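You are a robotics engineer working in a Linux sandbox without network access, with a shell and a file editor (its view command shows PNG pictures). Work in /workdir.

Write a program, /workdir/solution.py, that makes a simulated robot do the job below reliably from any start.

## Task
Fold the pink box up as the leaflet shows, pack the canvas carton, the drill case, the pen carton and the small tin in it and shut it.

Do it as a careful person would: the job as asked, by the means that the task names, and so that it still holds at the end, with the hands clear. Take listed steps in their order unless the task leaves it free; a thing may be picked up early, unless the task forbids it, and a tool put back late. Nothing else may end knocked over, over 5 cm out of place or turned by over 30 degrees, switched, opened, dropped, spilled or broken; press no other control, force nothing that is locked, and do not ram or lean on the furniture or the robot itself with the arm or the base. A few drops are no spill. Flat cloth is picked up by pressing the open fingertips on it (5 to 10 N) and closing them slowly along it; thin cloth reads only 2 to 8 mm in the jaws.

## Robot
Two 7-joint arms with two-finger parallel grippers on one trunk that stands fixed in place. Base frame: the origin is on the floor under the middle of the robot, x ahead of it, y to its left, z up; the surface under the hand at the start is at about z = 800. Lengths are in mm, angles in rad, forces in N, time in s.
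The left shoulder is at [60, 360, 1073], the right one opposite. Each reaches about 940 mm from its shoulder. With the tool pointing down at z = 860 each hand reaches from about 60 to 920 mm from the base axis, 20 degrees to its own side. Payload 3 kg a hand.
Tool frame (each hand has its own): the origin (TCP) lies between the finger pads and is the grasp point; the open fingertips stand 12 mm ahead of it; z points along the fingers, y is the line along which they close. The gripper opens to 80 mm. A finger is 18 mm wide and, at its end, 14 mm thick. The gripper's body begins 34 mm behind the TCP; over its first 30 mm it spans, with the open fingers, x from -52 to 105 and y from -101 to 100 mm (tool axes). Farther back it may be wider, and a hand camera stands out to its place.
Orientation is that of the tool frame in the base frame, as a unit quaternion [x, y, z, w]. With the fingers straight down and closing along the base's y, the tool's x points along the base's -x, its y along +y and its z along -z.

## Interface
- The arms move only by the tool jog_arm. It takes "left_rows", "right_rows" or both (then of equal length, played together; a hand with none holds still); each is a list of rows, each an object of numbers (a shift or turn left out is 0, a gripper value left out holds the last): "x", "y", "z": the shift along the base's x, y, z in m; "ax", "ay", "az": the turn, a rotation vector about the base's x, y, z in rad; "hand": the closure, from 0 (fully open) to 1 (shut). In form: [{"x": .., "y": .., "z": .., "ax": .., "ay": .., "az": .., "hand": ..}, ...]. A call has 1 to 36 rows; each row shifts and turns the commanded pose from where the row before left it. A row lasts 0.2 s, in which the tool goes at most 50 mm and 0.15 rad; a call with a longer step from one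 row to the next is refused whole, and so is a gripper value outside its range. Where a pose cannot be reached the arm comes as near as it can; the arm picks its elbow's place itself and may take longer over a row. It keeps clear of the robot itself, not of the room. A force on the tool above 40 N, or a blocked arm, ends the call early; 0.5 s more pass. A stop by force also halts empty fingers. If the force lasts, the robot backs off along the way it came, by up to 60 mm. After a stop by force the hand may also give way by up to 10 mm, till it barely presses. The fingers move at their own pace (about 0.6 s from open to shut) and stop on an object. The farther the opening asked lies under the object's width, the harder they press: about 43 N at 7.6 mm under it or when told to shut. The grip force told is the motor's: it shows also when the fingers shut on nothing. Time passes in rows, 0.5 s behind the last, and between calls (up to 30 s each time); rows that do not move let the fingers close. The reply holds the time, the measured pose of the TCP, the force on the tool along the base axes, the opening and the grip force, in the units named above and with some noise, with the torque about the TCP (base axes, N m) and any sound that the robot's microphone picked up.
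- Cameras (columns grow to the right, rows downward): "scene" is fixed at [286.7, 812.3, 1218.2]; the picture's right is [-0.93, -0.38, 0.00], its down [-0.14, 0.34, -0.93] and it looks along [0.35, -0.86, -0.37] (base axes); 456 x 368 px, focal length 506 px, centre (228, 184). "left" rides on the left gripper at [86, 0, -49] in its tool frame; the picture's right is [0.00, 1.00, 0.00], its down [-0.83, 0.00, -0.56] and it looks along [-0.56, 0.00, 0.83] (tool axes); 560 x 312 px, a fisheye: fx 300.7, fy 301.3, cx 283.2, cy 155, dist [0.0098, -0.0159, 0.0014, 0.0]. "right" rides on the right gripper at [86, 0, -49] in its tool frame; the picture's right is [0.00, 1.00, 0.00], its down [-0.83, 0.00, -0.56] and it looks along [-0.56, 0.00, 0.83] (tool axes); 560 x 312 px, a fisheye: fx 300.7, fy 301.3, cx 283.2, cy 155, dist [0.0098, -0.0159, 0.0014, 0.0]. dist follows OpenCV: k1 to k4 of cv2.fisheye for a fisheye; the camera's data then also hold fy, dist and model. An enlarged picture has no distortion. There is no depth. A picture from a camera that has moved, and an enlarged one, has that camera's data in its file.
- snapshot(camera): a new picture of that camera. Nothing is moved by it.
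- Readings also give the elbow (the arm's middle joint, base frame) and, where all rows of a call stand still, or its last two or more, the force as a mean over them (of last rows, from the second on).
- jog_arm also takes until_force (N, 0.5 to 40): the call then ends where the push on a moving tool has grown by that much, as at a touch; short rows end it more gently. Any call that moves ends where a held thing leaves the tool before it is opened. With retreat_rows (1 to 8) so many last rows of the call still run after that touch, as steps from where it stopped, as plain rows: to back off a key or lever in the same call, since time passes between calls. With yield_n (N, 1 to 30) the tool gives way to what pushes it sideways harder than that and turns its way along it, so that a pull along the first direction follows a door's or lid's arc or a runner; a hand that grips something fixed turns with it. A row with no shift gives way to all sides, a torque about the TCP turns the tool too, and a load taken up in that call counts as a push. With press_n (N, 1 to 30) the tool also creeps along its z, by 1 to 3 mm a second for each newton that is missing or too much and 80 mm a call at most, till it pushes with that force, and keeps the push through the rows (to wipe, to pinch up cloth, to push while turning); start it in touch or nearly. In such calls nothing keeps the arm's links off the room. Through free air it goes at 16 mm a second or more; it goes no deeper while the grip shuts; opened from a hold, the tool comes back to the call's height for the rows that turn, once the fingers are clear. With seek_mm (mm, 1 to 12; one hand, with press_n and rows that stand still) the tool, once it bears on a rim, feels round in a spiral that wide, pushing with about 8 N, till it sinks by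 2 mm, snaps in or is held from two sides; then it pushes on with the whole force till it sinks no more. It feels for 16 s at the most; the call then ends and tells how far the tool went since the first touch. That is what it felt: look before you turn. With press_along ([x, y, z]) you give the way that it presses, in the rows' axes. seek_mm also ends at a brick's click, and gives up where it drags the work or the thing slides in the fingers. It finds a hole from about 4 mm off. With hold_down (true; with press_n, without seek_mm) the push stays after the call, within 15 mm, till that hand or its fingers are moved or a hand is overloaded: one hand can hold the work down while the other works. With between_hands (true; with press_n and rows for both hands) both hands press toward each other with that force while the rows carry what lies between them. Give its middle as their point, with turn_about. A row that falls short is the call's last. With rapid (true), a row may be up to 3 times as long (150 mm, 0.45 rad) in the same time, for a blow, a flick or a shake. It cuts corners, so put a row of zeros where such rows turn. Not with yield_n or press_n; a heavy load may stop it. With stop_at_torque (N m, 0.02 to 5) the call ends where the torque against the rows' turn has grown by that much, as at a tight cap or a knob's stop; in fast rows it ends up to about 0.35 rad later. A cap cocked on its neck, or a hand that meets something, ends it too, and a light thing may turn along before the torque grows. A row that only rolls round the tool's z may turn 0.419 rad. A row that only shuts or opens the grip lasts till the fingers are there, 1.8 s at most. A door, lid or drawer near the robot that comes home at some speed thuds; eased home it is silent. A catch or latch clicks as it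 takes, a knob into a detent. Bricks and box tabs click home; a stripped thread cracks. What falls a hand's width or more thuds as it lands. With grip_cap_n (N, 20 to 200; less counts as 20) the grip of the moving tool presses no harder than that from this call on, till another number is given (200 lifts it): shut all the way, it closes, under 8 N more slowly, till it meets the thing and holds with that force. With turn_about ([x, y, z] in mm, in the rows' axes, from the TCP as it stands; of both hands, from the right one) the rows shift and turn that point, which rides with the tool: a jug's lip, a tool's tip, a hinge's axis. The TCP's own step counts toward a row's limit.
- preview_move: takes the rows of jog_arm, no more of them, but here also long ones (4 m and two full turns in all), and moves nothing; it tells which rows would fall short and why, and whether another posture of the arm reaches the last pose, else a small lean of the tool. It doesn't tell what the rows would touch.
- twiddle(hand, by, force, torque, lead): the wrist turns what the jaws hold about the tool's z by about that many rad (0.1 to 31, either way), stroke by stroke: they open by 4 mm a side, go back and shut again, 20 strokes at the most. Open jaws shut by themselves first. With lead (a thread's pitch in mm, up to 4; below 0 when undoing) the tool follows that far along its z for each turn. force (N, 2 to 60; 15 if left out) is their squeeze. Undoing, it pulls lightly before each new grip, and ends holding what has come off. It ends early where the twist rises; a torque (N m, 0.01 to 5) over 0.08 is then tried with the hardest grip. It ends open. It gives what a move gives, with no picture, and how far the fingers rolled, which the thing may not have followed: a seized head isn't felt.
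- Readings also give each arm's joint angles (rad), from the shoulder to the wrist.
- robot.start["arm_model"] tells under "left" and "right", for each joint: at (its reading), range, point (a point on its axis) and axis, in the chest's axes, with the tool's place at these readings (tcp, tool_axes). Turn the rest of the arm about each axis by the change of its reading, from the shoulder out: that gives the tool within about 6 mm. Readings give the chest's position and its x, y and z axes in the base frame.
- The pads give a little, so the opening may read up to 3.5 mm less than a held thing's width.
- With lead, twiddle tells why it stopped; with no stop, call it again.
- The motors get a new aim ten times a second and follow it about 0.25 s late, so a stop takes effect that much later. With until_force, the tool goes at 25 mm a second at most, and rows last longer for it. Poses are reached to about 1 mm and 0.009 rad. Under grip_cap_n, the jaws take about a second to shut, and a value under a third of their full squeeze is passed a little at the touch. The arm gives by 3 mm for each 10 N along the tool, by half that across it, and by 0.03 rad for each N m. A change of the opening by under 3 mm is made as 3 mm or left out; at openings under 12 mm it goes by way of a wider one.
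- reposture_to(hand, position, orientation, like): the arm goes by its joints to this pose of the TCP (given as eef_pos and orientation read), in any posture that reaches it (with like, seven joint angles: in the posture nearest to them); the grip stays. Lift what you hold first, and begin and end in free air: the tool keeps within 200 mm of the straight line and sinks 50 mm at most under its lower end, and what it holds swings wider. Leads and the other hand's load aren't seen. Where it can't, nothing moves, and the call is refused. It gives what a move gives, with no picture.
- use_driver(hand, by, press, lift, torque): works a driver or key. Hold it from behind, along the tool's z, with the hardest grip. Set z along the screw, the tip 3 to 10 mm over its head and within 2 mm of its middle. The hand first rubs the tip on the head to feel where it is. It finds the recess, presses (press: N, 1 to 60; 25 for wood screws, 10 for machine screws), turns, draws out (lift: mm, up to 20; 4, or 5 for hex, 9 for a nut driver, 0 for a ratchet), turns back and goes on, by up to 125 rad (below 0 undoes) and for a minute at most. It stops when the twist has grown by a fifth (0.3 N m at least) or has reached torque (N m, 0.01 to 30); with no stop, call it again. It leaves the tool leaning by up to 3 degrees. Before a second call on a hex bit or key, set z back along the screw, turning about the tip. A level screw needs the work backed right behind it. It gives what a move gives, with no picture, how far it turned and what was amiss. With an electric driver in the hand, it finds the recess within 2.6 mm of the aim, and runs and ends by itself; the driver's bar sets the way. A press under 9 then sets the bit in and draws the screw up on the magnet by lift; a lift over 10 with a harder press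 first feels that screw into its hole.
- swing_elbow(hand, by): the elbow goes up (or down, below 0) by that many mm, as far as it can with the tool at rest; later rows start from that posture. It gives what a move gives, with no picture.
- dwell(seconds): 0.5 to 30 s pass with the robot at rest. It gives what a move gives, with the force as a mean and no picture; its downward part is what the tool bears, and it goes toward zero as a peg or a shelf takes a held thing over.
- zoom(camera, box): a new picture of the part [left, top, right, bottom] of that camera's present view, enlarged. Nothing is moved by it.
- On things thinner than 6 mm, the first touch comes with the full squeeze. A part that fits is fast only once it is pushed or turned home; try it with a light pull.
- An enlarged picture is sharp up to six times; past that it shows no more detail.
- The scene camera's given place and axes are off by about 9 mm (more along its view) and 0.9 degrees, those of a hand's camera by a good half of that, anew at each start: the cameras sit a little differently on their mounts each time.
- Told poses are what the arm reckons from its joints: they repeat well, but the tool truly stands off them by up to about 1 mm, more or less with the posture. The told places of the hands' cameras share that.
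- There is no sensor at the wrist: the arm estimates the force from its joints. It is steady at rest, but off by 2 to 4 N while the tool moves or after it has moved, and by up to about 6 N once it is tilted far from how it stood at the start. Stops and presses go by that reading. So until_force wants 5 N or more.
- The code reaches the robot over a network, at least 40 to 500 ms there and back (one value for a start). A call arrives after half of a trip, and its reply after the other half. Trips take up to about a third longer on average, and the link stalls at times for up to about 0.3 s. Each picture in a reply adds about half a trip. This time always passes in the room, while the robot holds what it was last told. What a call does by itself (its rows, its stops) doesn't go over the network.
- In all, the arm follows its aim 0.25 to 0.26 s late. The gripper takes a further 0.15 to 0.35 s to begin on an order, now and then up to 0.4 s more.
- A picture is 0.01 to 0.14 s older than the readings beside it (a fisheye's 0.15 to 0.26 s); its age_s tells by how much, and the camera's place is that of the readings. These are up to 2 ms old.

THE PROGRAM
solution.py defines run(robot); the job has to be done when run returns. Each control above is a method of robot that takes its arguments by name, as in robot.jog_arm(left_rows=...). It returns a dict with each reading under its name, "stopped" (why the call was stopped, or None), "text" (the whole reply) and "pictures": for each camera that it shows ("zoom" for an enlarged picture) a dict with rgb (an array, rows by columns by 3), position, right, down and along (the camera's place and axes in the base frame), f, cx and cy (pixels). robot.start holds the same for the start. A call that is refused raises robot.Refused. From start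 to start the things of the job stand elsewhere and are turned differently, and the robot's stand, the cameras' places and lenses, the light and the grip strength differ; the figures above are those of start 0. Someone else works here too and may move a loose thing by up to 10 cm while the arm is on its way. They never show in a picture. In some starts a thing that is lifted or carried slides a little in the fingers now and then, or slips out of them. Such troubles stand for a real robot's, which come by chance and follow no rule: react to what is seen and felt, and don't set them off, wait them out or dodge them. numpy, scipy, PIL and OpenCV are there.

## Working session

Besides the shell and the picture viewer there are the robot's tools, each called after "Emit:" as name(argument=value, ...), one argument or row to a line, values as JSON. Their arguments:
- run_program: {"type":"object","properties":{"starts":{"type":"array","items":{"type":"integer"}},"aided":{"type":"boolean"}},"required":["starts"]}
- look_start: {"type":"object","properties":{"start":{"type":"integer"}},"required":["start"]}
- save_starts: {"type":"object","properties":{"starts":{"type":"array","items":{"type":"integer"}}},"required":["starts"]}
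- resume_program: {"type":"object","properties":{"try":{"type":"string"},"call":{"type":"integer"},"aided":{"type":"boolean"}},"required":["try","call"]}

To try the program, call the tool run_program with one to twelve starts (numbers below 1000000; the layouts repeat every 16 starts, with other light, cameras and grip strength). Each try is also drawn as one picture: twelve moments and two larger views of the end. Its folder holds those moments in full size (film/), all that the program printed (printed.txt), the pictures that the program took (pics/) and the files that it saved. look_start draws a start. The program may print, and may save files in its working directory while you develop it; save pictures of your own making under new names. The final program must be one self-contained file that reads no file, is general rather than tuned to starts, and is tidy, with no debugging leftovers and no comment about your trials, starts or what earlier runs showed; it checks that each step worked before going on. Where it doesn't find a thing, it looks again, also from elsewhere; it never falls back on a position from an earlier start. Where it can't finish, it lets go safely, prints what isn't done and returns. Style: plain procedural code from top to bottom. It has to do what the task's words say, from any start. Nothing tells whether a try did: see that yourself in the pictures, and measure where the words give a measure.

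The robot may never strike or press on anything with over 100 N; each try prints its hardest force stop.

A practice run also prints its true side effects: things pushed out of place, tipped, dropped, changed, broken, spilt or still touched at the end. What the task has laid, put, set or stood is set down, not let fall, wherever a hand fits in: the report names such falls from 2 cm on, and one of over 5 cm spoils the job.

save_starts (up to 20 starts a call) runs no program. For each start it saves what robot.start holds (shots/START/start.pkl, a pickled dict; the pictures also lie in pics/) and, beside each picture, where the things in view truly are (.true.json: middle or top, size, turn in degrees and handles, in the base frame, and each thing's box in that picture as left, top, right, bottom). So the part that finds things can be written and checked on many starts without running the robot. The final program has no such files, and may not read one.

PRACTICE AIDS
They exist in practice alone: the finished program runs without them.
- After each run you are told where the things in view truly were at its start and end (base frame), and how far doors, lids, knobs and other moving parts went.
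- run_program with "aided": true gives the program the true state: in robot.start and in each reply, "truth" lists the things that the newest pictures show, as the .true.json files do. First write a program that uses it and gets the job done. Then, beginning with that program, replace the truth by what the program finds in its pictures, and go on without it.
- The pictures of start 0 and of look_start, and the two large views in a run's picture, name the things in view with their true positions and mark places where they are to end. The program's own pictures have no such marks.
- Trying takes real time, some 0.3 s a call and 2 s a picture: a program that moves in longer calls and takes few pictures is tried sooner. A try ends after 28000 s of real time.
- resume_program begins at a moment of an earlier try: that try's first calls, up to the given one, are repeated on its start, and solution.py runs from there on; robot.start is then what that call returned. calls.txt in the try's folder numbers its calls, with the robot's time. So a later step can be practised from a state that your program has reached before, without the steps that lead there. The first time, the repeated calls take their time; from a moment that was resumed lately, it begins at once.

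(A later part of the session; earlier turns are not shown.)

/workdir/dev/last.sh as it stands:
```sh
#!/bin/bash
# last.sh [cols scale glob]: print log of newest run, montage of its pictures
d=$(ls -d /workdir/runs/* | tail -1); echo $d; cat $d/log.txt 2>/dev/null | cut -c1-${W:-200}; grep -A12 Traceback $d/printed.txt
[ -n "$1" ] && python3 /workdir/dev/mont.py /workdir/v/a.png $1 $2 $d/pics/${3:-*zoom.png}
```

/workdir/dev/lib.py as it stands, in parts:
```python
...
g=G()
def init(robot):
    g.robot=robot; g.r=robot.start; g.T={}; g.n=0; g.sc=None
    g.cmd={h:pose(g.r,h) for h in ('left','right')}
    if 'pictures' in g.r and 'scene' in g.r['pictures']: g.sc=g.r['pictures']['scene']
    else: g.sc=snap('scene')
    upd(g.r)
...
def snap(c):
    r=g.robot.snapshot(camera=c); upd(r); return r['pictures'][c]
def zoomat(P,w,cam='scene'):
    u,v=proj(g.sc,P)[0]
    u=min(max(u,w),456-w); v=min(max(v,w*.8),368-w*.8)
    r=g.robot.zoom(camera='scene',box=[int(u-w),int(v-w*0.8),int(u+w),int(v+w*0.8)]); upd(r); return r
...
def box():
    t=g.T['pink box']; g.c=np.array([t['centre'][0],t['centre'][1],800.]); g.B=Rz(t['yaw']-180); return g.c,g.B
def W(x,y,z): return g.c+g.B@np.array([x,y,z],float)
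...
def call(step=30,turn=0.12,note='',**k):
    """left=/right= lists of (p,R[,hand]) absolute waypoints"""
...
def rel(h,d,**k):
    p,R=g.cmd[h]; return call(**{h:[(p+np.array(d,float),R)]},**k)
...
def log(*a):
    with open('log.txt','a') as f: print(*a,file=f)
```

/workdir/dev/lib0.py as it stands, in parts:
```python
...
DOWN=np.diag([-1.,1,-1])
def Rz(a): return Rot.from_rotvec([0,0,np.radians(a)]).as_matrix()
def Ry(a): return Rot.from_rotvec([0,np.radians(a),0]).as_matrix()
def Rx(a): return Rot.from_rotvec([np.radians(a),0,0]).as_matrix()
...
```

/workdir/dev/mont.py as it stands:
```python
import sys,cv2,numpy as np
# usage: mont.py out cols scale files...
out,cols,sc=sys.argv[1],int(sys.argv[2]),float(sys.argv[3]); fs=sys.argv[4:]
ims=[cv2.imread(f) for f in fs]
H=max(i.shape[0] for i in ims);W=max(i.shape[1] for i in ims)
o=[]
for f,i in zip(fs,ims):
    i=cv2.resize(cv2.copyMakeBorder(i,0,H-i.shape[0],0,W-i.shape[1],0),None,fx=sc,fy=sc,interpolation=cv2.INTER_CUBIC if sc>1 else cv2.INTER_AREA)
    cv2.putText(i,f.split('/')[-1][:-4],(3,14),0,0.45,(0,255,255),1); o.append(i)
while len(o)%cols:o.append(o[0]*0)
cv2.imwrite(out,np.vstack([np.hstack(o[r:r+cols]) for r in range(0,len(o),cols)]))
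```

```bash
cd /workdir; W=110 dev/last.sh 7 0.5
```

```text
/workdir/runs/012_start13
 l [60.3 64.7 21.3] err [ 0.3 -0.3 -0.7] 0.2 F [0.1 0.2 0.4] w 0.0 r [-183.4  -40.3   52.1] err [ 0.1 -0.3 -0.
 l [60.8 64.1 17.2] err [ 0.9 -0.8 13.2] 0.4 F [-4.5  5.1 19.2] w 0.0
 r [-192.4  -40.2   17.4] err [-44.8  -3.3  26. ] 0.1 F [1.6 1.3 2.7] w 0.0 right hand out of reach, approache
 r [-151.3  -40.2    6.4] err [-0.5 -0.3 -0.7] 0.2 F [-0.5  1.4 -1.1] w 0.0
 r [-147.4  -40.    -8.3] err [ 0.1 -0.   0.3] 0.2 F [-2.6 -1.6  3.3] w 0.0
@ 0 (8.6, [632.0, -290.0, 802.0], 0) (-0.0, [632.0, -291.0, 801.0], 0)
 r [-150.5  -40.1   14.7] err [-0.1 -0.1 -0.4] 0.2 F [ 0.4 -1.  -2.2] w 0.0
 r [-146.8  -40.1   -8.8] err [ 0.7 -0.  -0.2] 0.2 F [0.3 2.5 4.4] w 0.0
@ 10 (10.8, [633.0, -291.0, 803.0], 1) (0.0, [633.0, -291.0, 801.0], 0)
 r [-149.7  -40.6   21.7] err [-1.2 -0.6 -1.2] 0.2 F [-3.9 -1.  -0.9] w 0.0
 r [-146.5  -40.5   -8.8] err [ 1.  -0.4 -0.2] 0.1 F [-1.2  1.3  0.5] w 0.0
@ 20 (12.7, [634.0, -292.0, 804.0], 2) (0.1, [634.0, -292.0, 801.0], 0)
 r [-144.6  -40.8   32.6] err [-1.3 -0.9 -1.1] 0.3 F [-5.6 -1.4 -0.6] w 0.0
 r [-147.   -39.7   -8.9] err [ 0.4  0.3 -0.3] 0.3 F [-1.7  2.2  3.6] w 0.0
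@ 35 (25.7, [635.0, -292.0, 804.0], 2) (6.3, [635.0, -292.0, 801.0], 0)
 r [-135.   -40.4   42.3] err [ 0.4 -0.3 -0.5] 0.4 F [-3.2 -2.  -0.5] w 0.0
 r [-146.8  -39.7   -8.7] err [ 0.6  0.4 -0.1] 0.3 F [-0.1  2.2  1.6] w 0.0
@ 50 (45.3, [635.0, -292.0, 802.0], 0) (20.8, [635.0, -292.0, 801.0], 0)
 r [-121.3  -40.    52.3] err [-0.1 -0.  -0.1] 0.5 F [-3.6 -1.3 -0.5] w 0.0
 r [-149.5  -39.8    3.1] err [0.9 0.3 0. ] 0.3 F [0.3 3.2 2.9] w 0.0
@ 70 (62.7, [636.0, -293.0, 802.0], 0) (30.4, [636.0, -293.0, 801.0], 0)
 r [-103.7  -40.6   58.4] err [ 0.3 -0.5  0.7] 0.5 F [-3.7  0.2  3.2] w 0.0
 r [-148.4  -39.9   18.9] err [ 1.1  0.1 -0.1] 0.3 F [0.8 2.  0.4] w 0.0
@ 90 (80.6, [637.0, -293.0, 801.0], 0) (41.2, [637.0, -293.0, 801.0], 0)
 r [-85.6 -39.9  57.7] err [0.6 0.1 0.5] 0.3 F [-4.3  2.2  3. ] w 0.0
 r [-142.1  -39.8   33.3] err [ 1.1  0.3 -0.4] 0.8 F [0.5 3.  1.2] w 0.0
@ 110 (99.7, [637.0, -294.0, 801.0], 0) (52.5, [638.0, -294.0, 801.0], 0)
 r [-71.1 -39.5  52.7] err [-1.3  0.4  1.6] 1.1 F [-11.4   0.1   8.1] w 0.0
 r [-131.6  -39.6   44.9] err [ 0.7  0.4 -0.5] 0.9 F [ 1.1  2.7 -0.2] w 0.0
@ 130 (116.9, [638.0, -294.0, 801.0], 0) (64.0, [638.0, -294.0, 801.0], 0)
 r [-64.9 -38.3  50.8] err [-8.2  1.2 10.6] 9.2 F [-1.9  4.   1.8] w 7.8 stops so far: 1, the hardest at 42 N 
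 r [-61.3 -38.1  50.8] err [55.5  5.8 -3.5] 33.2 F [-2.2  2.   0.6] w 0.0 stops so far: 2, the hardest at 49 N
@ 150 (80.5, [673.0, -289.0, 802.0], 0) (69.6, [684.0, -285.0, 801.0], 0)
```

```bash
cd /workdir; python3 dev/mont.py v/a.png 3 1 $(ls runs/012_start13/pics/*zoom.png | tail -6); tail -3 runs/012_start13/log.txt | cut -c60-
```

```text
   1.8] w 7.8 stops so far: 1, the hardest at 42 N stopped in row 35 (right hand): the force on the tool passed its limit at 42 N (the readings are from after th
.   0.6] w 0.0 stops so far: 2, the hardest at 49 N stopped in row 3 (right hand): the force on the tool passed its limit at 49 N (the readings are from after the
.0, 801.0], 0)
```

View /workdir/v/a.png

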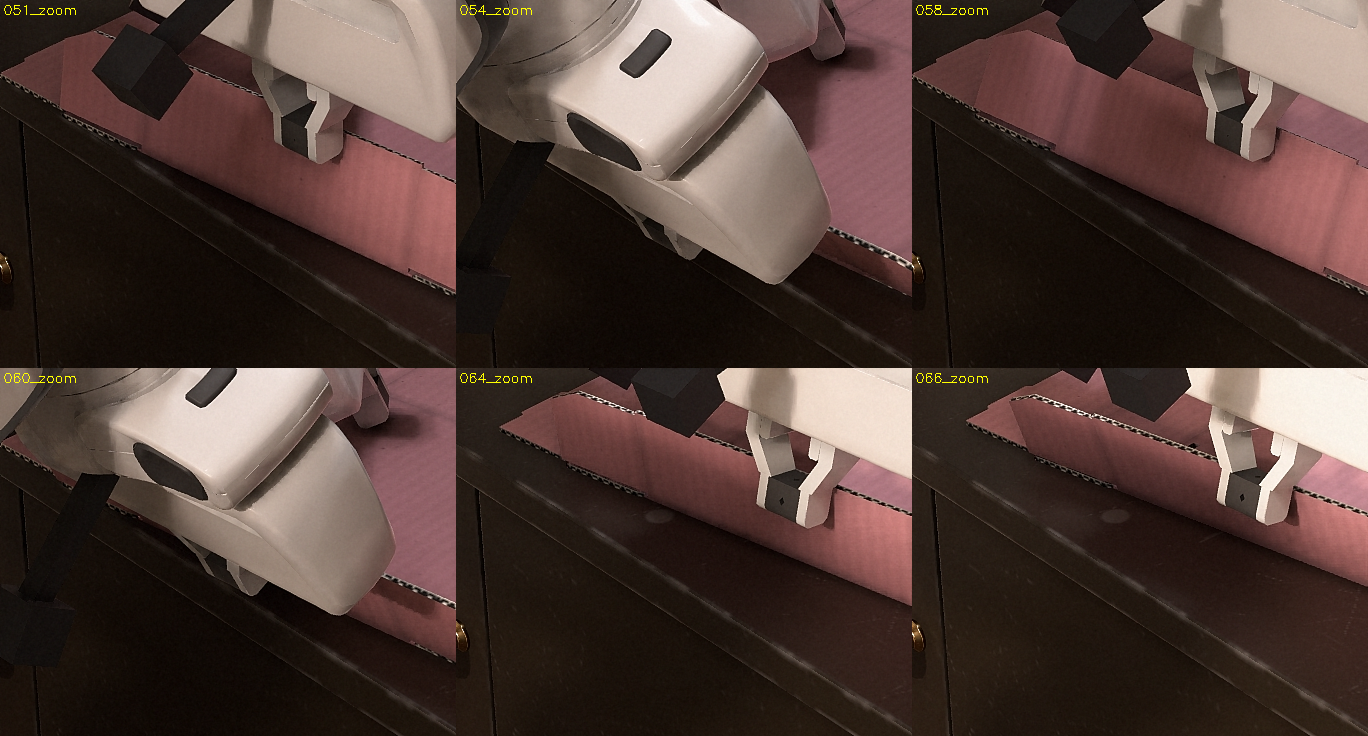

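```bash
cd /workdir
tail -6 runs/012_start13/calls.txt
cat > solution.py <<'E'
import sys; sys.path.insert(0,'/workdir/dev')
from lib import *
def run(robot):
    init(robot); snap('scene'); box(); B=g.B
    RL=Rz(-45)@Ry(-25)@DOWN
    def at(th,r):
        R=B@DOWN; t=np.radians(th)
        return (W(-91.5-r*np.cos(t)-1.5*np.sin(t),0,1.5+r*np.sin(t)-1.5*np.cos(t))-R@[-8.6,0,12.3],R,1)
    rel('left',[0,0,40]); call(left=[(W(100,125,60),B@Rx(-20)@Rz(90)@DOWN),(W(100,125,22),B@Rx(-20)@Rz(90)@DOWN)],right=[at(50,50)])
    rel('left',[0,0,-18],step=3)
    last=50
    def a(): 
        r=zoomat(W(-70,0,20),70); return g.T['right side']['now'],g.T['pink box']['centre'],g.T['pink box']['tilt']
    for th,wait in ((125,0),(125,0),(125,15),(140,0),(155,0),(168,0),(174,0)):
        call(right=[at(t,44) for t in np.arange(last+5,th+1,3)],step=10); s1=a()
        if wait: robot.dwell(seconds=wait)
        if g.r['stopped']: break
        last=max(-20,th-85)
        call(right=[at(t,44) for t in np.arange(th,last-1,-5)],step=15); s2=a()
        log('@',th,s1,s2)
    robot.dwell(seconds=30); log(a())
E
```

```text
46 108.7 s jog_arm
47 109.0 s zoom
48 116.8 s jog_arm
49 117.1 s zoom
50 118.5 s jog_arm
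51 118.8 s zoom
```

Emit:
resume_program(
  try="012_start13",
  call=47,
  aided=true,
)

```text
start 13: the program ran to its end; ended at 232 s after 30 calls; force stops 2, the hardest at 51 N; side effects: kit box front is still touched; kit box right side is still touched; kit box left front ear is still touched; picture: runs/013_start13/film.png
truly, at the start (base frame, mm): pink box middle [660.0, -290.0, 801.0], turned -174.0 degrees; canvas carton middle [636.0, 262.0, 810.0], turned 89.0 degrees; pink box inside top [660.0, -291.0, 803.0], turned -174.0 degrees; drill case middle [639.0, -19.0, 810.0], turned -80.0 degrees; pen carton middle [564.0, 200.0, 809.0], turned 103.0 degrees; small tin middle [653.0, 150.0, 809.0], turned 172.0 degrees; pink box right side middle [542.0, -302.0, 801.0], turned to 0.0 degrees (shut 90.0, open 0.0); pink box front wall middle [648.0, -177.0, 801.0], turned to -0.0 degrees (shut 90.0, open 0.0); pink box back wall middle [672.0, -402.0, 801.0], turned to -0.0 degrees (shut 90.0, open 0.0); pink box right front ear middle [531.0, -190.0, 801.0], turned to -0.0 degrees (shut 90.0, open 0.0); pink box right back ear middle [554.0, -414.0, 801.0], turned to 0.0 degrees (shut 90.0, open 0.0); pink box wall top middle [645.0, -147.0, 801.0], turned to -0.0 degrees (shut 90.0, open 0.0); pink box left side middle [777.0, -277.0, 801.0], turned to 0.0 degrees (shut 90.0, open 0.0); pink box inner wall middle [642.0, -118.0, 801.0], turned to -0.0 degrees (shut 90.0, open 0.0); pink box left front ear middle [765.0, -165.0, 801.0], turned to -0.0 degrees (shut 90.0, open 0.0); pink box left back ear middle [789.0, -389.0, 801.0], turned to 0.0 degrees (shut 90.0, open 0.0)
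truly, at the end (base frame, mm): pink box middle [652.0, -295.0, 801.0], turned -170.0 degrees; canvas carton middle [636.0, 262.0, 810.0], turned 89.0 degrees; pink box inside top [652.0, -296.0, 803.0], turned -170.0 degrees; drill case middle [639.0, -19.0, 810.0], turned -80.0 degrees; pen carton middle [564.0, 200.0, 809.0], turned 103.0 degrees; small tin middle [653.0, 150.0, 809.0], turned 172.0 degrees; pink box right side middle [582.0, -307.0, 818.0], turned to 141.0 degrees (shut 90.0, open 0.0); pink box left front ear middle [749.0, -164.0, 802.0], turned to -0.0 degrees (shut 90.0, open 0.0); pink box front wall middle [632.0, -183.0, 801.0], turned to -0.0 degrees (shut 90.0, open 0.0); pink box wall top middle [627.0, -154.0, 802.0], turned to 0.2 degrees (shut 90.0, open 0.0); pink box inner wall middle [622.0, -125.0, 802.0], turned to 0.0 degrees (shut 90.0, open 0.0); pink box right front ear middle [559.0, -197.0, 823.0], turned to -11.4 degrees (shut 90.0, open 0.0); pink box right back ear middle [597.0, -418.0, 823.0], turned to -11.6 degrees (shut 90.0, open 0.0); pink box left side middle [768.0, -274.0, 802.0], turned to 0.0 degrees (shut 90.0, open 0.0); pink box back wall middle [671.0, -406.0, 801.0], turned to 0.0 degrees (shut 90.0, open 0.0); pink box left back ear middle [787.0, -385.0, 802.0], turned to 0.0 degrees (shut 90.0, open 0.0)
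truly, parts that move: pink box right side turns from 90 (shut) to 0 (open) degrees: 0 at the start, 0 to 142.3 on the way, 141 at the end; pink box front wall turns from 90 (shut) to 0 (open) degrees: -0 at the start, -0 to 0.4 on the way, -0 at the end; pink box back wall turns from 90 (shut) to 0 (open) degrees: -0 at the start, -0 to 0.5 on the way, 0 at the end; pink box right front ear turns from 90 (shut) to 0 (open) degrees: -0 at the start, -12 to -0 on the way, -11.4 at the end; pink box right back ear turns from 90 (shut) to 0 (open) degrees: 0 at the start, -12.2 to 0 on the way, -11.6 at the end; pink box wall top turns from 90 (shut) to 0 (open) degrees: -0 at the start, -0 to 0.2 on the way, 0.2 at the end; pink box left side turns from 90 (shut) to 0 (open) degrees: 0 at the start, 0 to 1.7 on the way, 0 at the end; pink box inner wall turns from 90 (shut) to 0 (open) degrees: -0 at the start, -0 to -0 on the way, 0 at the end
```

```bash
cd /workdir; W=120 dev/last.sh 6 0.5
```

```text
/workdir/runs/013_start13
 l [57.2 66.3 43.8] err [ -3.2   1.4 -13.2] 0.9 F [1.  0.2 2. ] w 0.0
 l [ 97.  126.8  17.2] err [-3.2  1.4 -4.8] 0.9 F [-1.3  1.5  5. ] w 5.6 r [-132.8    0.1   51.6] err [0.6 0.2 0.5] 0.3 
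 l [ 98.8 126.   16.7] err [ 1.9 -0.6 17.5] 0.6 F [-6.3  4.9 27.2] w 0.0 stops so far: 1, the hardest at 51 N
 r [-77.9  -0.3  52.3] err [-1.1 -0.4  1.2] 0.2 F [-4.2  1.8  3.9] w 0.0 stops so far: 1, the hardest at 51 N
 r [-135.4    0.2   41.1] err [-0.6  0.2  0.2] 0.2 F [0.1 1.7 1.1] w 0.0 stops so far: 1, the hardest at 51 N
@ 125 (117.8, [642.0, -295.0, 802.0], 0) (66.5, [642.0, -295.0, 802.0], 0)
 r [-78.4   0.5  52.5] err [-1.1  0.4  1. ] 0.2 F [-4.   1.8  3.2] w 0.0 stops so far: 1, the hardest at 51 N
 r [-135.6   -0.    40.7] err [-0.8 -0.1 -0.2] 0.2 F [0.9 1.8 3.6] w 0.0 stops so far: 1, the hardest at 51 N
@ 125 (116.3, [643.0, -295.0, 802.0], 0) (66.9, [643.0, -295.0, 802.0], 0)
 r [-77.7  -0.2  52.6] err [-0.3 -0.2  1.1] 0.1 F [-4.   1.5  1.4] w 0.0 stops so far: 1, the hardest at 51 N
 r [-135.    -0.1   41.6] err [-0.2 -0.1  0.7] 0.2 F [-1.5  2.4  2.1] w 0.0 stops so far: 1, the hardest at 51 N
@ 125 (116.4, [643.0, -296.0, 802.0], 0) (67.6, [644.0, -296.0, 802.0], 0)
 r [-69.   -0.4  46. ] err [-0.6 -0.5  1.6] 0.2 F [-4.6  0.7  5.8] w 0.0 stops so far: 1, the hardest at 51 N
 r [-127.3    0.2   50.1] err [-0.8  0.1  1.1] 0.2 F [-1.4  1.4  3. ] w 0.0 stops so far: 1, the hardest at 51 N
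@ 140 (130.5, [644.0, -296.0, 802.0], 0) (72.8, [644.0, -296.0, 802.0], 0)
 r [-63.4  -0.9  40.2] err [-1.7 -1.1  5.1] 0.2 F [-10.4  -3.8  12.9] w 0.0 stops so far: 1, the hardest at 51 N
 r [-117.1    0.5   55.4] err [-0.6  0.4  0.8] 0.2 F [0.1 3.5 4.6] w 0.0 stops so far: 1, the hardest at 51 N
@ 155 (140.9, [645.0, -296.0, 801.0], 0) (79.4, [645.0, -296.0, 802.0], 0)
 r [-57.8  -0.8  39.3] err [-0.3 -0.8 14.9] 0.5 F [-2.8 -1.9 10.3] w 0.0 stops so far: 2, the hardest at 51 N stopped in
(141.0, [652.0, -295.0, 801.0], 0)
```

```bash
cd /workdir
cat > dev/pinch.py <<'E'
from lib import *
FL={'left side':((91.5,0),(1,0),53.25),'right side':((-91.5,0),(-1,0),53.25),'left lid wing':((86.7,-237),(1,0),44),'right lid wing':((-86.7,-237),(-1,0),44),'lid flap':((0,-303),(0,-1),44)}
def look(name,w=55):
    H,n,Lf=FL[name]
    r=zoomat(W(H[0]+n[0]*20,H[1]+n[1]*20,20),w)
    if not any(t['name'].endswith(name) for t in r['truth']): r=zoomat(W(H[0]+n[0]*20,H[1]+n[1]*20,20),20)
    return g.T[name]['now'] if any(t['name'].endswith(name) for t in r['truth']) else None
def frame(name):
    H,n,Lf=FL[name]; return W(H[0],H[1],0),g.B@np.array([n[0],n[1],0.]),Lf
def PA(H,n,a,phi,w,dz):
    """outer corner of finger A at a inside the hinge, dz over the card, hand rolled by phi"""
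    Z=np.array([0,0,1.]);t=np.radians(phi)
    m=n*np.cos(t)+Z*np.sin(t); z=n*np.sin(t)-Z*np.cos(t)
    y=-m if (n[0]-n[1])>0 else m
    R=np.c_[np.cross(y,z),y,z]
    return (H-n*a+Z*(3+dz)+m*(w/2+12.9)-z*12.3,R,float(np.clip(1-w/80,0,1)))
E
cat > solution.py <<'E'
import sys; sys.path.insert(0,'/workdir/dev')
from pinch import *
def run(robot):
    init(robot); box()
    for name,press,nrow in (('left side',16,5),('left lid wing',16,5),('lid flap',11,5)):
        H,n,Lf=frame(name); a=92.9-Lf
        call(right=[PA(H,n,a-6,-4,80,60),PA(H,n,a-6,-4,80,8)])
        call(right=[PA(H,n,a-6,-4,80,2.5),PA(H,n,a+1,-4,80,2.5)],step=3)
        call(right=[PA(H,n,a+1,-1.5,80,-press)],step=4)
        w1=80-(15 if Lf>50 else 14); ph=28 if Lf>50 else 22
        way=[PA(H,n,a-1,-1.5,76,-press),PA(H,n,a-2,-1.5,73,-press)]
        way+=[PA(H,n,a-2,ph*k/nrow,73+(w1-73)*k/nrow,-press) for k in range(1,nrow+1)]
        call(right=way); log('@',name,look(name),g.r['right_gripper_force'],g.T['pink box']['centre'])
        call(right=[PA(H,n,a-2,ph,w1,0),PA(H,n,a-2,10,80,3),PA(H,n,a-2,10,80,60)],step=10)
        log('@ rest',look(name),g.T['pink box']['centre']); box()
E
```

```text
(no output)
```

Emit:
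run_program(
  starts=[13],
  aided=true,
)

```text
start 13: the program ran to its end; ended at 45 s after 21 calls; force stops 1, the hardest at 44 N; side effects: none; picture: runs/014_start13/film.png
truly, at the start (base frame, mm): pink box middle [660.0, -290.0, 801.0], turned -174.0 degrees; canvas carton middle [636.0, 262.0, 810.0], turned 89.0 degrees; pink box inside top [660.0, -291.0, 803.0], turned -174.0 degrees; drill case middle [639.0, -19.0, 810.0], turned -80.0 degrees; pen carton middle [564.0, 200.0, 809.0], turned 103.0 degrees; small tin middle [653.0, 150.0, 809.0], turned 172.0 degrees; pink box right side middle [542.0, -302.0, 801.0], turned to 0.0 degrees (shut 90.0, open 0.0); pink box front wall middle [648.0, -177.0, 801.0], turned to -0.0 degrees (shut 90.0, open 0.0); pink box back wall middle [672.0, -402.0, 801.0], turned to -0.0 degrees (shut 90.0, open 0.0); pink box right front ear middle [531.0, -190.0, 801.0], turned to -0.0 degrees (shut 90.0, open 0.0); pink box right back ear middle [554.0, -414.0, 801.0], turned to 0.0 degrees (shut 90.0, open 0.0); pink box wall top middle [645.0, -147.0, 801.0], turned to -0.0 degrees (shut 90.0, open 0.0); pink box left side middle [777.0, -277.0, 801.0], turned to 0.0 degrees (shut 90.0, open 0.0); pink box inner wall middle [642.0, -118.0, 801.0], turned to -0.0 degrees (shut 90.0, open 0.0); pink box left front ear middle [765.0, -165.0, 801.0], turned to -0.0 degrees (shut 90.0, open 0.0); pink box left back ear middle [789.0, -389.0, 801.0], turned to 0.0 degrees (shut 90.0, open 0.0)
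truly, at the end (base frame, mm): pink box middle [639.0, -286.0, 802.0], turned -174.0 degrees; canvas carton middle [636.0, 262.0, 810.0], turned 89.0 degrees; pink box inside top [639.0, -288.0, 803.0], turned -174.0 degrees; drill case middle [639.0, -19.0, 810.0], turned -80.0 degrees; pen carton middle [564.0, 200.0, 809.0], turned 103.0 degrees; small tin middle [653.0, 150.0, 809.0], turned 172.0 degrees; pink box lid flap middle [671.0, -608.0, 808.0], turned to 17.4 degrees (shut 90.0, open 0.0); pink box lid middle [660.0, -506.0, 801.0], turned to 0.0 degrees (shut 90.0, open 0.0); pink box left lid wing middle [768.0, -499.0, 802.0], turned to 1.0 degrees (shut 90.0, open 0.0); pink box right lid wing middle [554.0, -520.0, 802.0], turned to 0.1 degrees (shut 90.0, open 0.0); pink box back wall middle [650.0, -399.0, 802.0], turned to -0.0 degrees (shut 90.0, open 0.0); pink box left back ear middle [767.0, -386.0, 802.0], turned to 0.0 degrees (shut 90.0, open 0.0); pink box right back ear middle [532.0, -410.0, 802.0], turned to 0.0 degrees (shut 90.0, open 0.0); top sideboard drawer middle [671.0, -400.0, 630.0], slid to 0.0 (shut 0.0, open 308.0); pink box left side middle [756.0, -274.0, 802.0], turned to 0.6 degrees (shut 90.0, open 0.0); pink box right side middle [521.0, -298.0, 802.0], turned to 0.1 degrees (shut 90.0, open 0.0)
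truly, parts that move: pink box right side turns from 90 (shut) to 0 (open) degrees: 0 at the start, 0 to 0.1 on the way, 0.1 at the end; pink box front wall turns from 90 (shut) to 0 (open) degrees: -0 at the start, -0 to 0.2 on the way, 0.1 at the end; pink box back wall turns from 90 (shut) to 0 (open) degrees: -0 at the start, -0.1 to -0 on the way, -0 at the end; pink box right front ear turns from 90 (shut) to 0 (open) degrees: -0 at the start, -0 to -0 on the way, -0 at the end; pink box right back ear turns from 90 (shut) to 0 (open) degrees: 0 at the start, 0 to 0 on the way, 0 at the end; pink box wall top turns from 90 (shut) to 0 (open) degrees: -0 at the start, -0 to -0 on the way, 0 at the end; pink box left side turns from 90 (shut) to 0 (open) degrees: 0 at the start, 0 to 0.6 on the way, 0.6 at the end; pink box inner wall turns from 90 (shut) to 0 (open) degrees: -0 at the start, -0 to -0 on the way, 0 at the end
```

```bash
cd /workdir; W=120 dev/last.sh 3 0.8
```

```text
/workdir/runs/014_start13
 r [111.8  -0.6  20.3] err [ 0.3 -0.6  0.7] 0.2 F [-0.5  1.9  4.5] w 80.0
 r [105.8  -0.3  15.5] err [ 1.3 -0.1  1.4] 0.5 F [2.5 1.8 5.4] w 80.0
 r [105.9  -0.4  13.8] err [ 1.9 -0.2 15.9] 0.0 F [-9.7  0.4 32.1] w 80.0
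 r [104.5  -0.1  21.5] err [16.2  1.6  2.3] 21.4 F [0.4 3.3 2. ] w 74.2 stops so far: 1, the hardest at 44 N stopped in 
@ left side 0.6 2.2 [648.0, -291.0, 801.0]
 r [103.6  -0.8  82.2] err [-0.1 -0.9 -2.1] 0.4 F [-0.3  2.1  1.4] w 80.0 stops so far: 1, the hardest at 44 N
@ rest 0.6 [647.0, -292.0, 801.0]
 r [  96.8 -237.4   18.6] err [-0.6 -0.4 -1. ] 0.3 F [0.6 2.8 2.3] w 80.0 stops so far: 1, the hardest at 44 N
 r [  92.1 -236.9   15.2] err [1.7 0.3 1.1] 1.0 F [5.1 3.9 6.4] w 80.0 stops so far: 1, the hardest at 44 N
 r [  92.3 -237.2   13.8] err [ 2.3  0.1 15.9] 0.3 F [-3.7  4.1 29.8] w 79.9 stops so far: 1, the hardest at 44 N
 r [  82.5 -237.2   29.5] err [ 4.7  0.4 13.9] 0.3 F [ 8.1  5.9 25.9] w 65.2 stops so far: 1, the hardest at 44 N
@ left lid wing 1.0 0.0 [645.0, -292.0, 802.0]
 r [  89.9 -237.6   82.3] err [ 0.2 -0.6 -2. ] 0.3 F [0.3 2.1 1.1] w 79.9 stops so far: 1, the hardest at 44 N
@ rest 1.0 [640.0, -293.0, 802.0]
 r [   0.1 -314.    18.5] err [ 0.1 -0.3 -1.1] 0.4 F [-2.5  2.   2.3] w 79.9 stops so far: 1, the hardest at 44 N
 r [  -0.4 -310.    15.2] err [-0.1 -3.3  1.1] 1.1 F [-2.2 -3.9  7.6] w 80.0 stops so far: 1, the hardest at 44 N
 r [   0.3 -309.3   13.8] err [ 0.6 -3.  10.9] 0.3 F [-7.4 -0.2 24.3] w 79.7 stops so far: 1, the hardest at 44 N
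 r [   1.4 -297.2   30.4] err [ 1.8 -3.   9.8] 0.8 F [ 0.2 -3.2 22.3] w 67.9 stops so far: 1, the hardest at 44 N
@ lid flap 42.6 1.9 [641.0, -290.0, 802.0]
 r [  -0.5 -306.5   81.9] err [-0.5 -0.5 -2.4] 0.3 F [-1.9  1.8  2.5] w 79.7 stops so far: 1, the hardest at 44 N
@ rest 17.4 [639.0, -286.0, 802.0]
```

```bash
cd /workdir && ls && ls dev runs && cat solution.py
```

```text
dev
pics
runs
shots
solution.py
start0
v
dev:
__pycache__
geo.py
kin.py
last.sh
lib.py
lib0.py
maps.py
mont.py
pinch.py

runs:
002_start9
003_start9
004_start13
005_start13
006_start13
007_start13
008_start13
009_start13
010_start13
011_start13
012_start13
013_start13
014_start13
import sys; sys.path.insert(0,'/workdir/dev')
from pinch import *
def run(robot):
    init(robot); box()
    for name,press,nrow in (('left side',16,5),('left lid wing',16,5),('lid flap',11,5)):
        H,n,Lf=frame(name); a=92.9-Lf
        call(right=[PA(H,n,a-6,-4,80,60),PA(H,n,a-6,-4,80,8)])
        call(right=[PA(H,n,a-6,-4,80,2.5),PA(H,n,a+1,-4,80,2.5)],step=3)
        call(right=[PA(H,n,a+1,-1.5,80,-press)],step=4)
        w1=80-(15 if Lf>50 else 14); ph=28 if Lf>50 else 22
        way=[PA(H,n,a-1,-1.5,76,-press),PA(H,n,a-2,-1.5,73,-press)]
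        way+=[PA(H,n,a-2,ph*k/nrow,73+(w1-73)*k/nrow,-press) for k in range(1,nrow+1)]
        call(right=way); log('@',name,look(name),g.r['right_gripper_force'],g.T['pink box']['centre'])
        call(right=[PA(H,n,a-2,ph,w1,0),PA(H,n,a-2,10,80,3),PA(H,n,a-2,10,80,60)],step=10)
        log('@ rest',look(name),g.T['pink box']['centre']); box()
```

```bash
cd /workdir && cat dev/lib0.py dev/lib.py dev/pinch.py dev/kin.py dev/last.sh dev/mont.py
```

```text
import numpy as np, pickle
from scipy.spatial.transform import Rotation as Rot
DOWN=np.diag([-1.,1,-1])
def Rz(a): return Rot.from_rotvec([0,0,np.radians(a)]).as_matrix()
def Ry(a): return Rot.from_rotvec([0,np.radians(a),0]).as_matrix()
def Rx(a): return Rot.from_rotvec([np.radians(a),0,0]).as_matrix()
def pose(r,h): return np.array(r[h+'_eef_pos'],float), Rot.from_quat(r[h+'_orientation']).as_matrix()
def rows(p0,R0,p1,R1,step=30,turn=0.12,hand=None):
    rv=Rot.from_matrix(R1@R0.T).as_rotvec(); d=np.array(p1)-p0
    n=int(max(1,np.ceil(np.linalg.norm(d)/step),np.ceil(np.linalg.norm(rv)/turn)))
    out=[]
    for i in range(n):
        r=dict(zip(['x','y','z','ax','ay','az'],map(float,list(d/n/1000)+list(rv/n))))
        if hand is not None: r['hand']=hand
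        out.append(r)
    return out
def proj(pic,P):
    d=np.atleast_2d(P)-pic['position']
    x,y,z=d@pic['right'],d@pic['down'],d@pic['along']
    if pic.get('model')=='fisheye':
        r=np.hypot(x,y);t=np.arctan2(r,z);k=pic['dist']
        td=t*(1+k[0]*t**2+k[1]*t**4+k[2]*t**6+k[3]*t**8); s=td/np.maximum(r,1e-9)
        return np.c_[pic['cx']+pic['f']*x*s,pic['cy']+pic['fy']*y*s]
    return np.c_[pic['cx']+pic['f']*x/z,pic['cy']+pic['f']*y/z]
import numpy as np, pickle, time, cv2
from lib0 import *
np.set_printoptions(precision=1,suppress=True,linewidth=200)
class G: pass
g=G()
def init(robot):
    g.robot=robot; g.r=robot.start; g.T={}; g.n=0; g.sc=None
    g.cmd={h:pose(g.r,h) for h in ('left','right')}
    if 'pictures' in g.r and 'scene' in g.r['pictures']: g.sc=g.r['pictures']['scene']
    else: g.sc=snap('scene')
    upd(g.r)
def upd(r):
    for t in r.get('truth',[]) or []: g.T[t['name'].replace('pink box ','')]=t
def snap(c):
    r=g.robot.snapshot(camera=c); upd(r); return r['pictures'][c]
def zoomat(P,w,cam='scene'):
    u,v=proj(g.sc,P)[0]
    u=min(max(u,w),456-w); v=min(max(v,w*.8),368-w*.8)
    r=g.robot.zoom(camera='scene',box=[int(u-w),int(v-w*0.8),int(u+w),int(v+w*0.8)]); upd(r); return r
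def angles(r=None):
    ts=(r['truth'] if r else g.T.values())
    return ' '.join('%s=%.0f'%(''.join(w[0] for w in t['name'].replace('pink box ','').replace('back wall','B W').replace('lid flap','F L A P').split()),t['now']) for t in ts if 'now' in t)
def box():
    t=g.T['pink box']; g.c=np.array([t['centre'][0],t['centre'][1],800.]); g.B=Rz(t['yaw']-180); return g.c,g.B
def W(x,y,z): return g.c+g.B@np.array([x,y,z],float)
def L(p): return g.B.T@(np.array(p)-g.c)
def call(step=30,turn=0.12,note='',**k):
    """left=/right= lists of (p,R[,hand]) absolute waypoints"""
    ways={h:k.pop(h) for h in ('left','right') if h in k}
    R={}
    for h,w in ways.items():
        p0,R0=g.cmd[h]; R[h]=[]
        for q in w:
            R[h]+=rows(p0,R0,q[0],q[1],step,turn,q[2] if len(q)>2 else None); p0,R0=np.array(q[0],float),q[1]
        g.cmd[h]=(p0,R0)
    n=max(len(v) for v in R.values())
    for h in R: R[h]+=[{}]*(n-len(R[h]))
    for i in range(0,n,36):
        g.r=g.robot.jog_arm(**{h+'_rows':v[i:i+36] for h,v in R.items()},**k); upd(g.r)
        if g.r['stopped']: break
    s=note
    for h in ways:
        p,Rm=pose(g.r,h); e=p-g.cmd[h][0]; ea=np.degrees(Rot.from_matrix(Rm@g.cmd[h][1].T).magnitude())
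        s+=f" {h[0]} {L(p) if hasattr(g,'c') else p} err {e} {ea:.1f} F {np.array(g.r[h+'_wrist_force'])} w {g.r[h+'_gripper_width']}"
    if g.r['stopped'] or 'short' in g.r['text']:
        for h in g.cmd: g.cmd[h]=pose(g.r,h)
    extra=[l for l in g.r['text'].split('\n') if not l.startswith(('time_s','left_','right_','chest','left joints','right joints'))]
    log(s,*[e[:110] for e in extra])
    return g.r
def rel(h,d,**k):
    p,R=g.cmd[h]; return call(**{h:[(p+np.array(d,float),R)]},**k)
def grip(h,v):
    g.r=g.robot.jog_arm(**{h+'_rows':[{'hand':v}]})
def log(*a):
    with open('log.txt','a') as f: print(*a,file=f)
from lib import *
FL={'left side':((91.5,0),(1,0),53.25),'right side':((-91.5,0),(-1,0),53.25),'left lid wing':((86.7,-237),(1,0),44),'right lid wing':((-86.7,-237),(-1,0),44),'lid flap':((0,-303),(0,-1),44)}
def look(name,w=55):
    H,n,Lf=FL[name]
    r=zoomat(W(H[0]+n[0]*20,H[1]+n[1]*20,20),w)
    if not any(t['name'].endswith(name) for t in r['truth']): r=zoomat(W(H[0]+n[0]*20,H[1]+n[1]*20,20),20)
    return g.T[name]['now'] if any(t['name'].endswith(name) for t in r['truth']) else None
def frame(name):
    H,n,Lf=FL[name]; return W(H[0],H[1],0),g.B@np.array([n[0],n[1],0.]),Lf
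def PA(H,n,a,phi,w,dz):
    """outer corner of finger A at a inside the hinge, dz over the card, hand rolled by phi"""
    Z=np.array([0,0,1.]);t=np.radians(phi)
    m=n*np.cos(t)+Z*np.sin(t); z=n*np.sin(t)-Z*np.cos(t)
    y=-m if (n[0]-n[1])>0 else m
    R=np.c_[np.cross(y,z),y,z]
    return (H-n*a+Z*(3+dz)+m*(w/2+12.9)-z*12.3,R,float(np.clip(1-w/80,0,1)))
import numpy as np,pickle
from scipy.spatial.transform import Rotation as Rot
from lib0 import *
M=pickle.load(open('/workdir/shots/0/start.pkl','rb'))['arm_model']
CH=np.array([0,0,1073.])
def rod(a,t):
    K=np.array([[0,-a[2],a[1]],[a[2],0,-a[0]],[-a[1],a[0],0]]); return np.eye(3)+np.sin(t)*K+(1-np.cos(t))*K@K
A={h:dict(at=np.array(m['at']),pt=np.array(m['point'])+CH,ax=np.array(m['axis'])/np.linalg.norm(m['axis'],axis=1)[:,None],tcp=np.array(m['tcp'])+CH,R=Rot.from_matrix(np.array(m['tool_axes']).T).as_matrix(),lim=np.array(m['range'])) for h,m in M.items()}
def fk(h,q):
    a=A[h];R=np.eye(3);t=np.zeros(3);P=[];X=[]
    for i in range(7):
        P.append(R@a['pt'][i]+t);X.append(R@a['ax'][i])
        Q=rod(a['ax'][i],q[i]-a['at'][i]); t=R@(a['pt'][i]-Q@a['pt'][i])+t; R=R@Q
    return R@a['tcp']+t,R@a['R'],np.array(P),np.array(X)
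def ik(h,p,R,q=None,n=80):
    a=A[h]; q=np.array(a['at'] if q is None else q,float)
    for it in range(n):
        p0,R0,P,X=fk(h,q)
        e=np.r_[(p-p0)/300,Rot.from_matrix(R@R0.T).as_rotvec()]
        if np.linalg.norm(e)<5e-4: break
        J=np.vstack([np.cross(X,p0-P).T/300,X.T])
        for k in range(2):
            d=J.T@np.linalg.solve(J@J.T+1e-3*np.eye(6),e)
            bad=((q<=a['lim'][:,0])&(d<0))|((q>=a['lim'][:,1])&(d>0))
            if not bad.any():break
            J[:,bad]=0
        q=np.clip(q+d*min(1,0.2/np.abs(d).max()),a['lim'][:,0],a['lim'][:,1])
    return q,np.linalg.norm(e)*300
def margin(h,q):
    l=A[h]['lim'];m=np.minimum(q-l[:,0],l[:,1]-q);return m.min(),int(m.argmin())+1
if __name__=='__main__':
    print(fk('right',[0.045, 0.305, 0.023, 2.475, -0.031, 0.361, -0.005])[0],fk('left',[0.627, 1.309, 0.208, 0.764, -0.23, 0.649, 0.003])[0])
    # tilt limits (deg) in four directions
    for h,pts in (('right',[(x,y) for y in (-100,-300,-550) for x in (450,500,600,700,800,860)]),('left',[(x,y) for y in (-100,-200,-300) for x in (500,600,700)])):
        for x,y in pts:
            out=[]
            for name,f in (('point+x',lambda a:Ry(-a)),('-x',Ry),('+y',Rx),('-y',lambda a:Rx(-a))):
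                q=None;ok=[]
                for a in range(0,91,5):
                    q,e=ik(h,np.array([x,y,830.]),f(a)@DOWN,q,40)
                    if e<2 and fk(h,q)[2][3][2]>1000: ok.append(a)
                out.append(f'{name}:{ok[0]}..{ok[-1]}' if ok else name+':none')
            print(h,x,y,*out)
#!/bin/bash
# last.sh [cols scale glob]: print log of newest run, montage of its pictures
d=$(ls -d /workdir/runs/* | tail -1); echo $d; cat $d/log.txt 2>/dev/null | cut -c1-${W:-200}; grep -A12 Traceback $d/printed.txt
[ -n "$1" ] && python3 /workdir/dev/mont.py /workdir/v/a.png $1 $2 $d/pics/${3:-*zoom.png}
import sys,cv2,numpy as np
# usage: mont.py out cols scale files...
out,cols,sc=sys.argv[1],int(sys.argv[2]),float(sys.argv[3]); fs=sys.argv[4:]
ims=[cv2.imread(f) for f in fs]
H=max(i.shape[0] for i in ims);W=max(i.shape[1] for i in ims)
o=[]
for f,i in zip(fs,ims):
    i=cv2.resize(cv2.copyMakeBorder(i,0,H-i.shape[0],0,W-i.shape[1],0),None,fx=sc,fy=sc,interpolation=cv2.INTER_CUBIC if sc>1 else cv2.INTER_AREA)
    cv2.putText(i,f.split('/')[-1][:-4],(3,14),0,0.45,(0,255,255),1); o.append(i)
while len(o)%cols:o.append(o[0]*0)
cv2.imwrite(out,np.vstack([np.hstack(o[r:r+cols]) for r in range(0,len(o),cols)]))
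```

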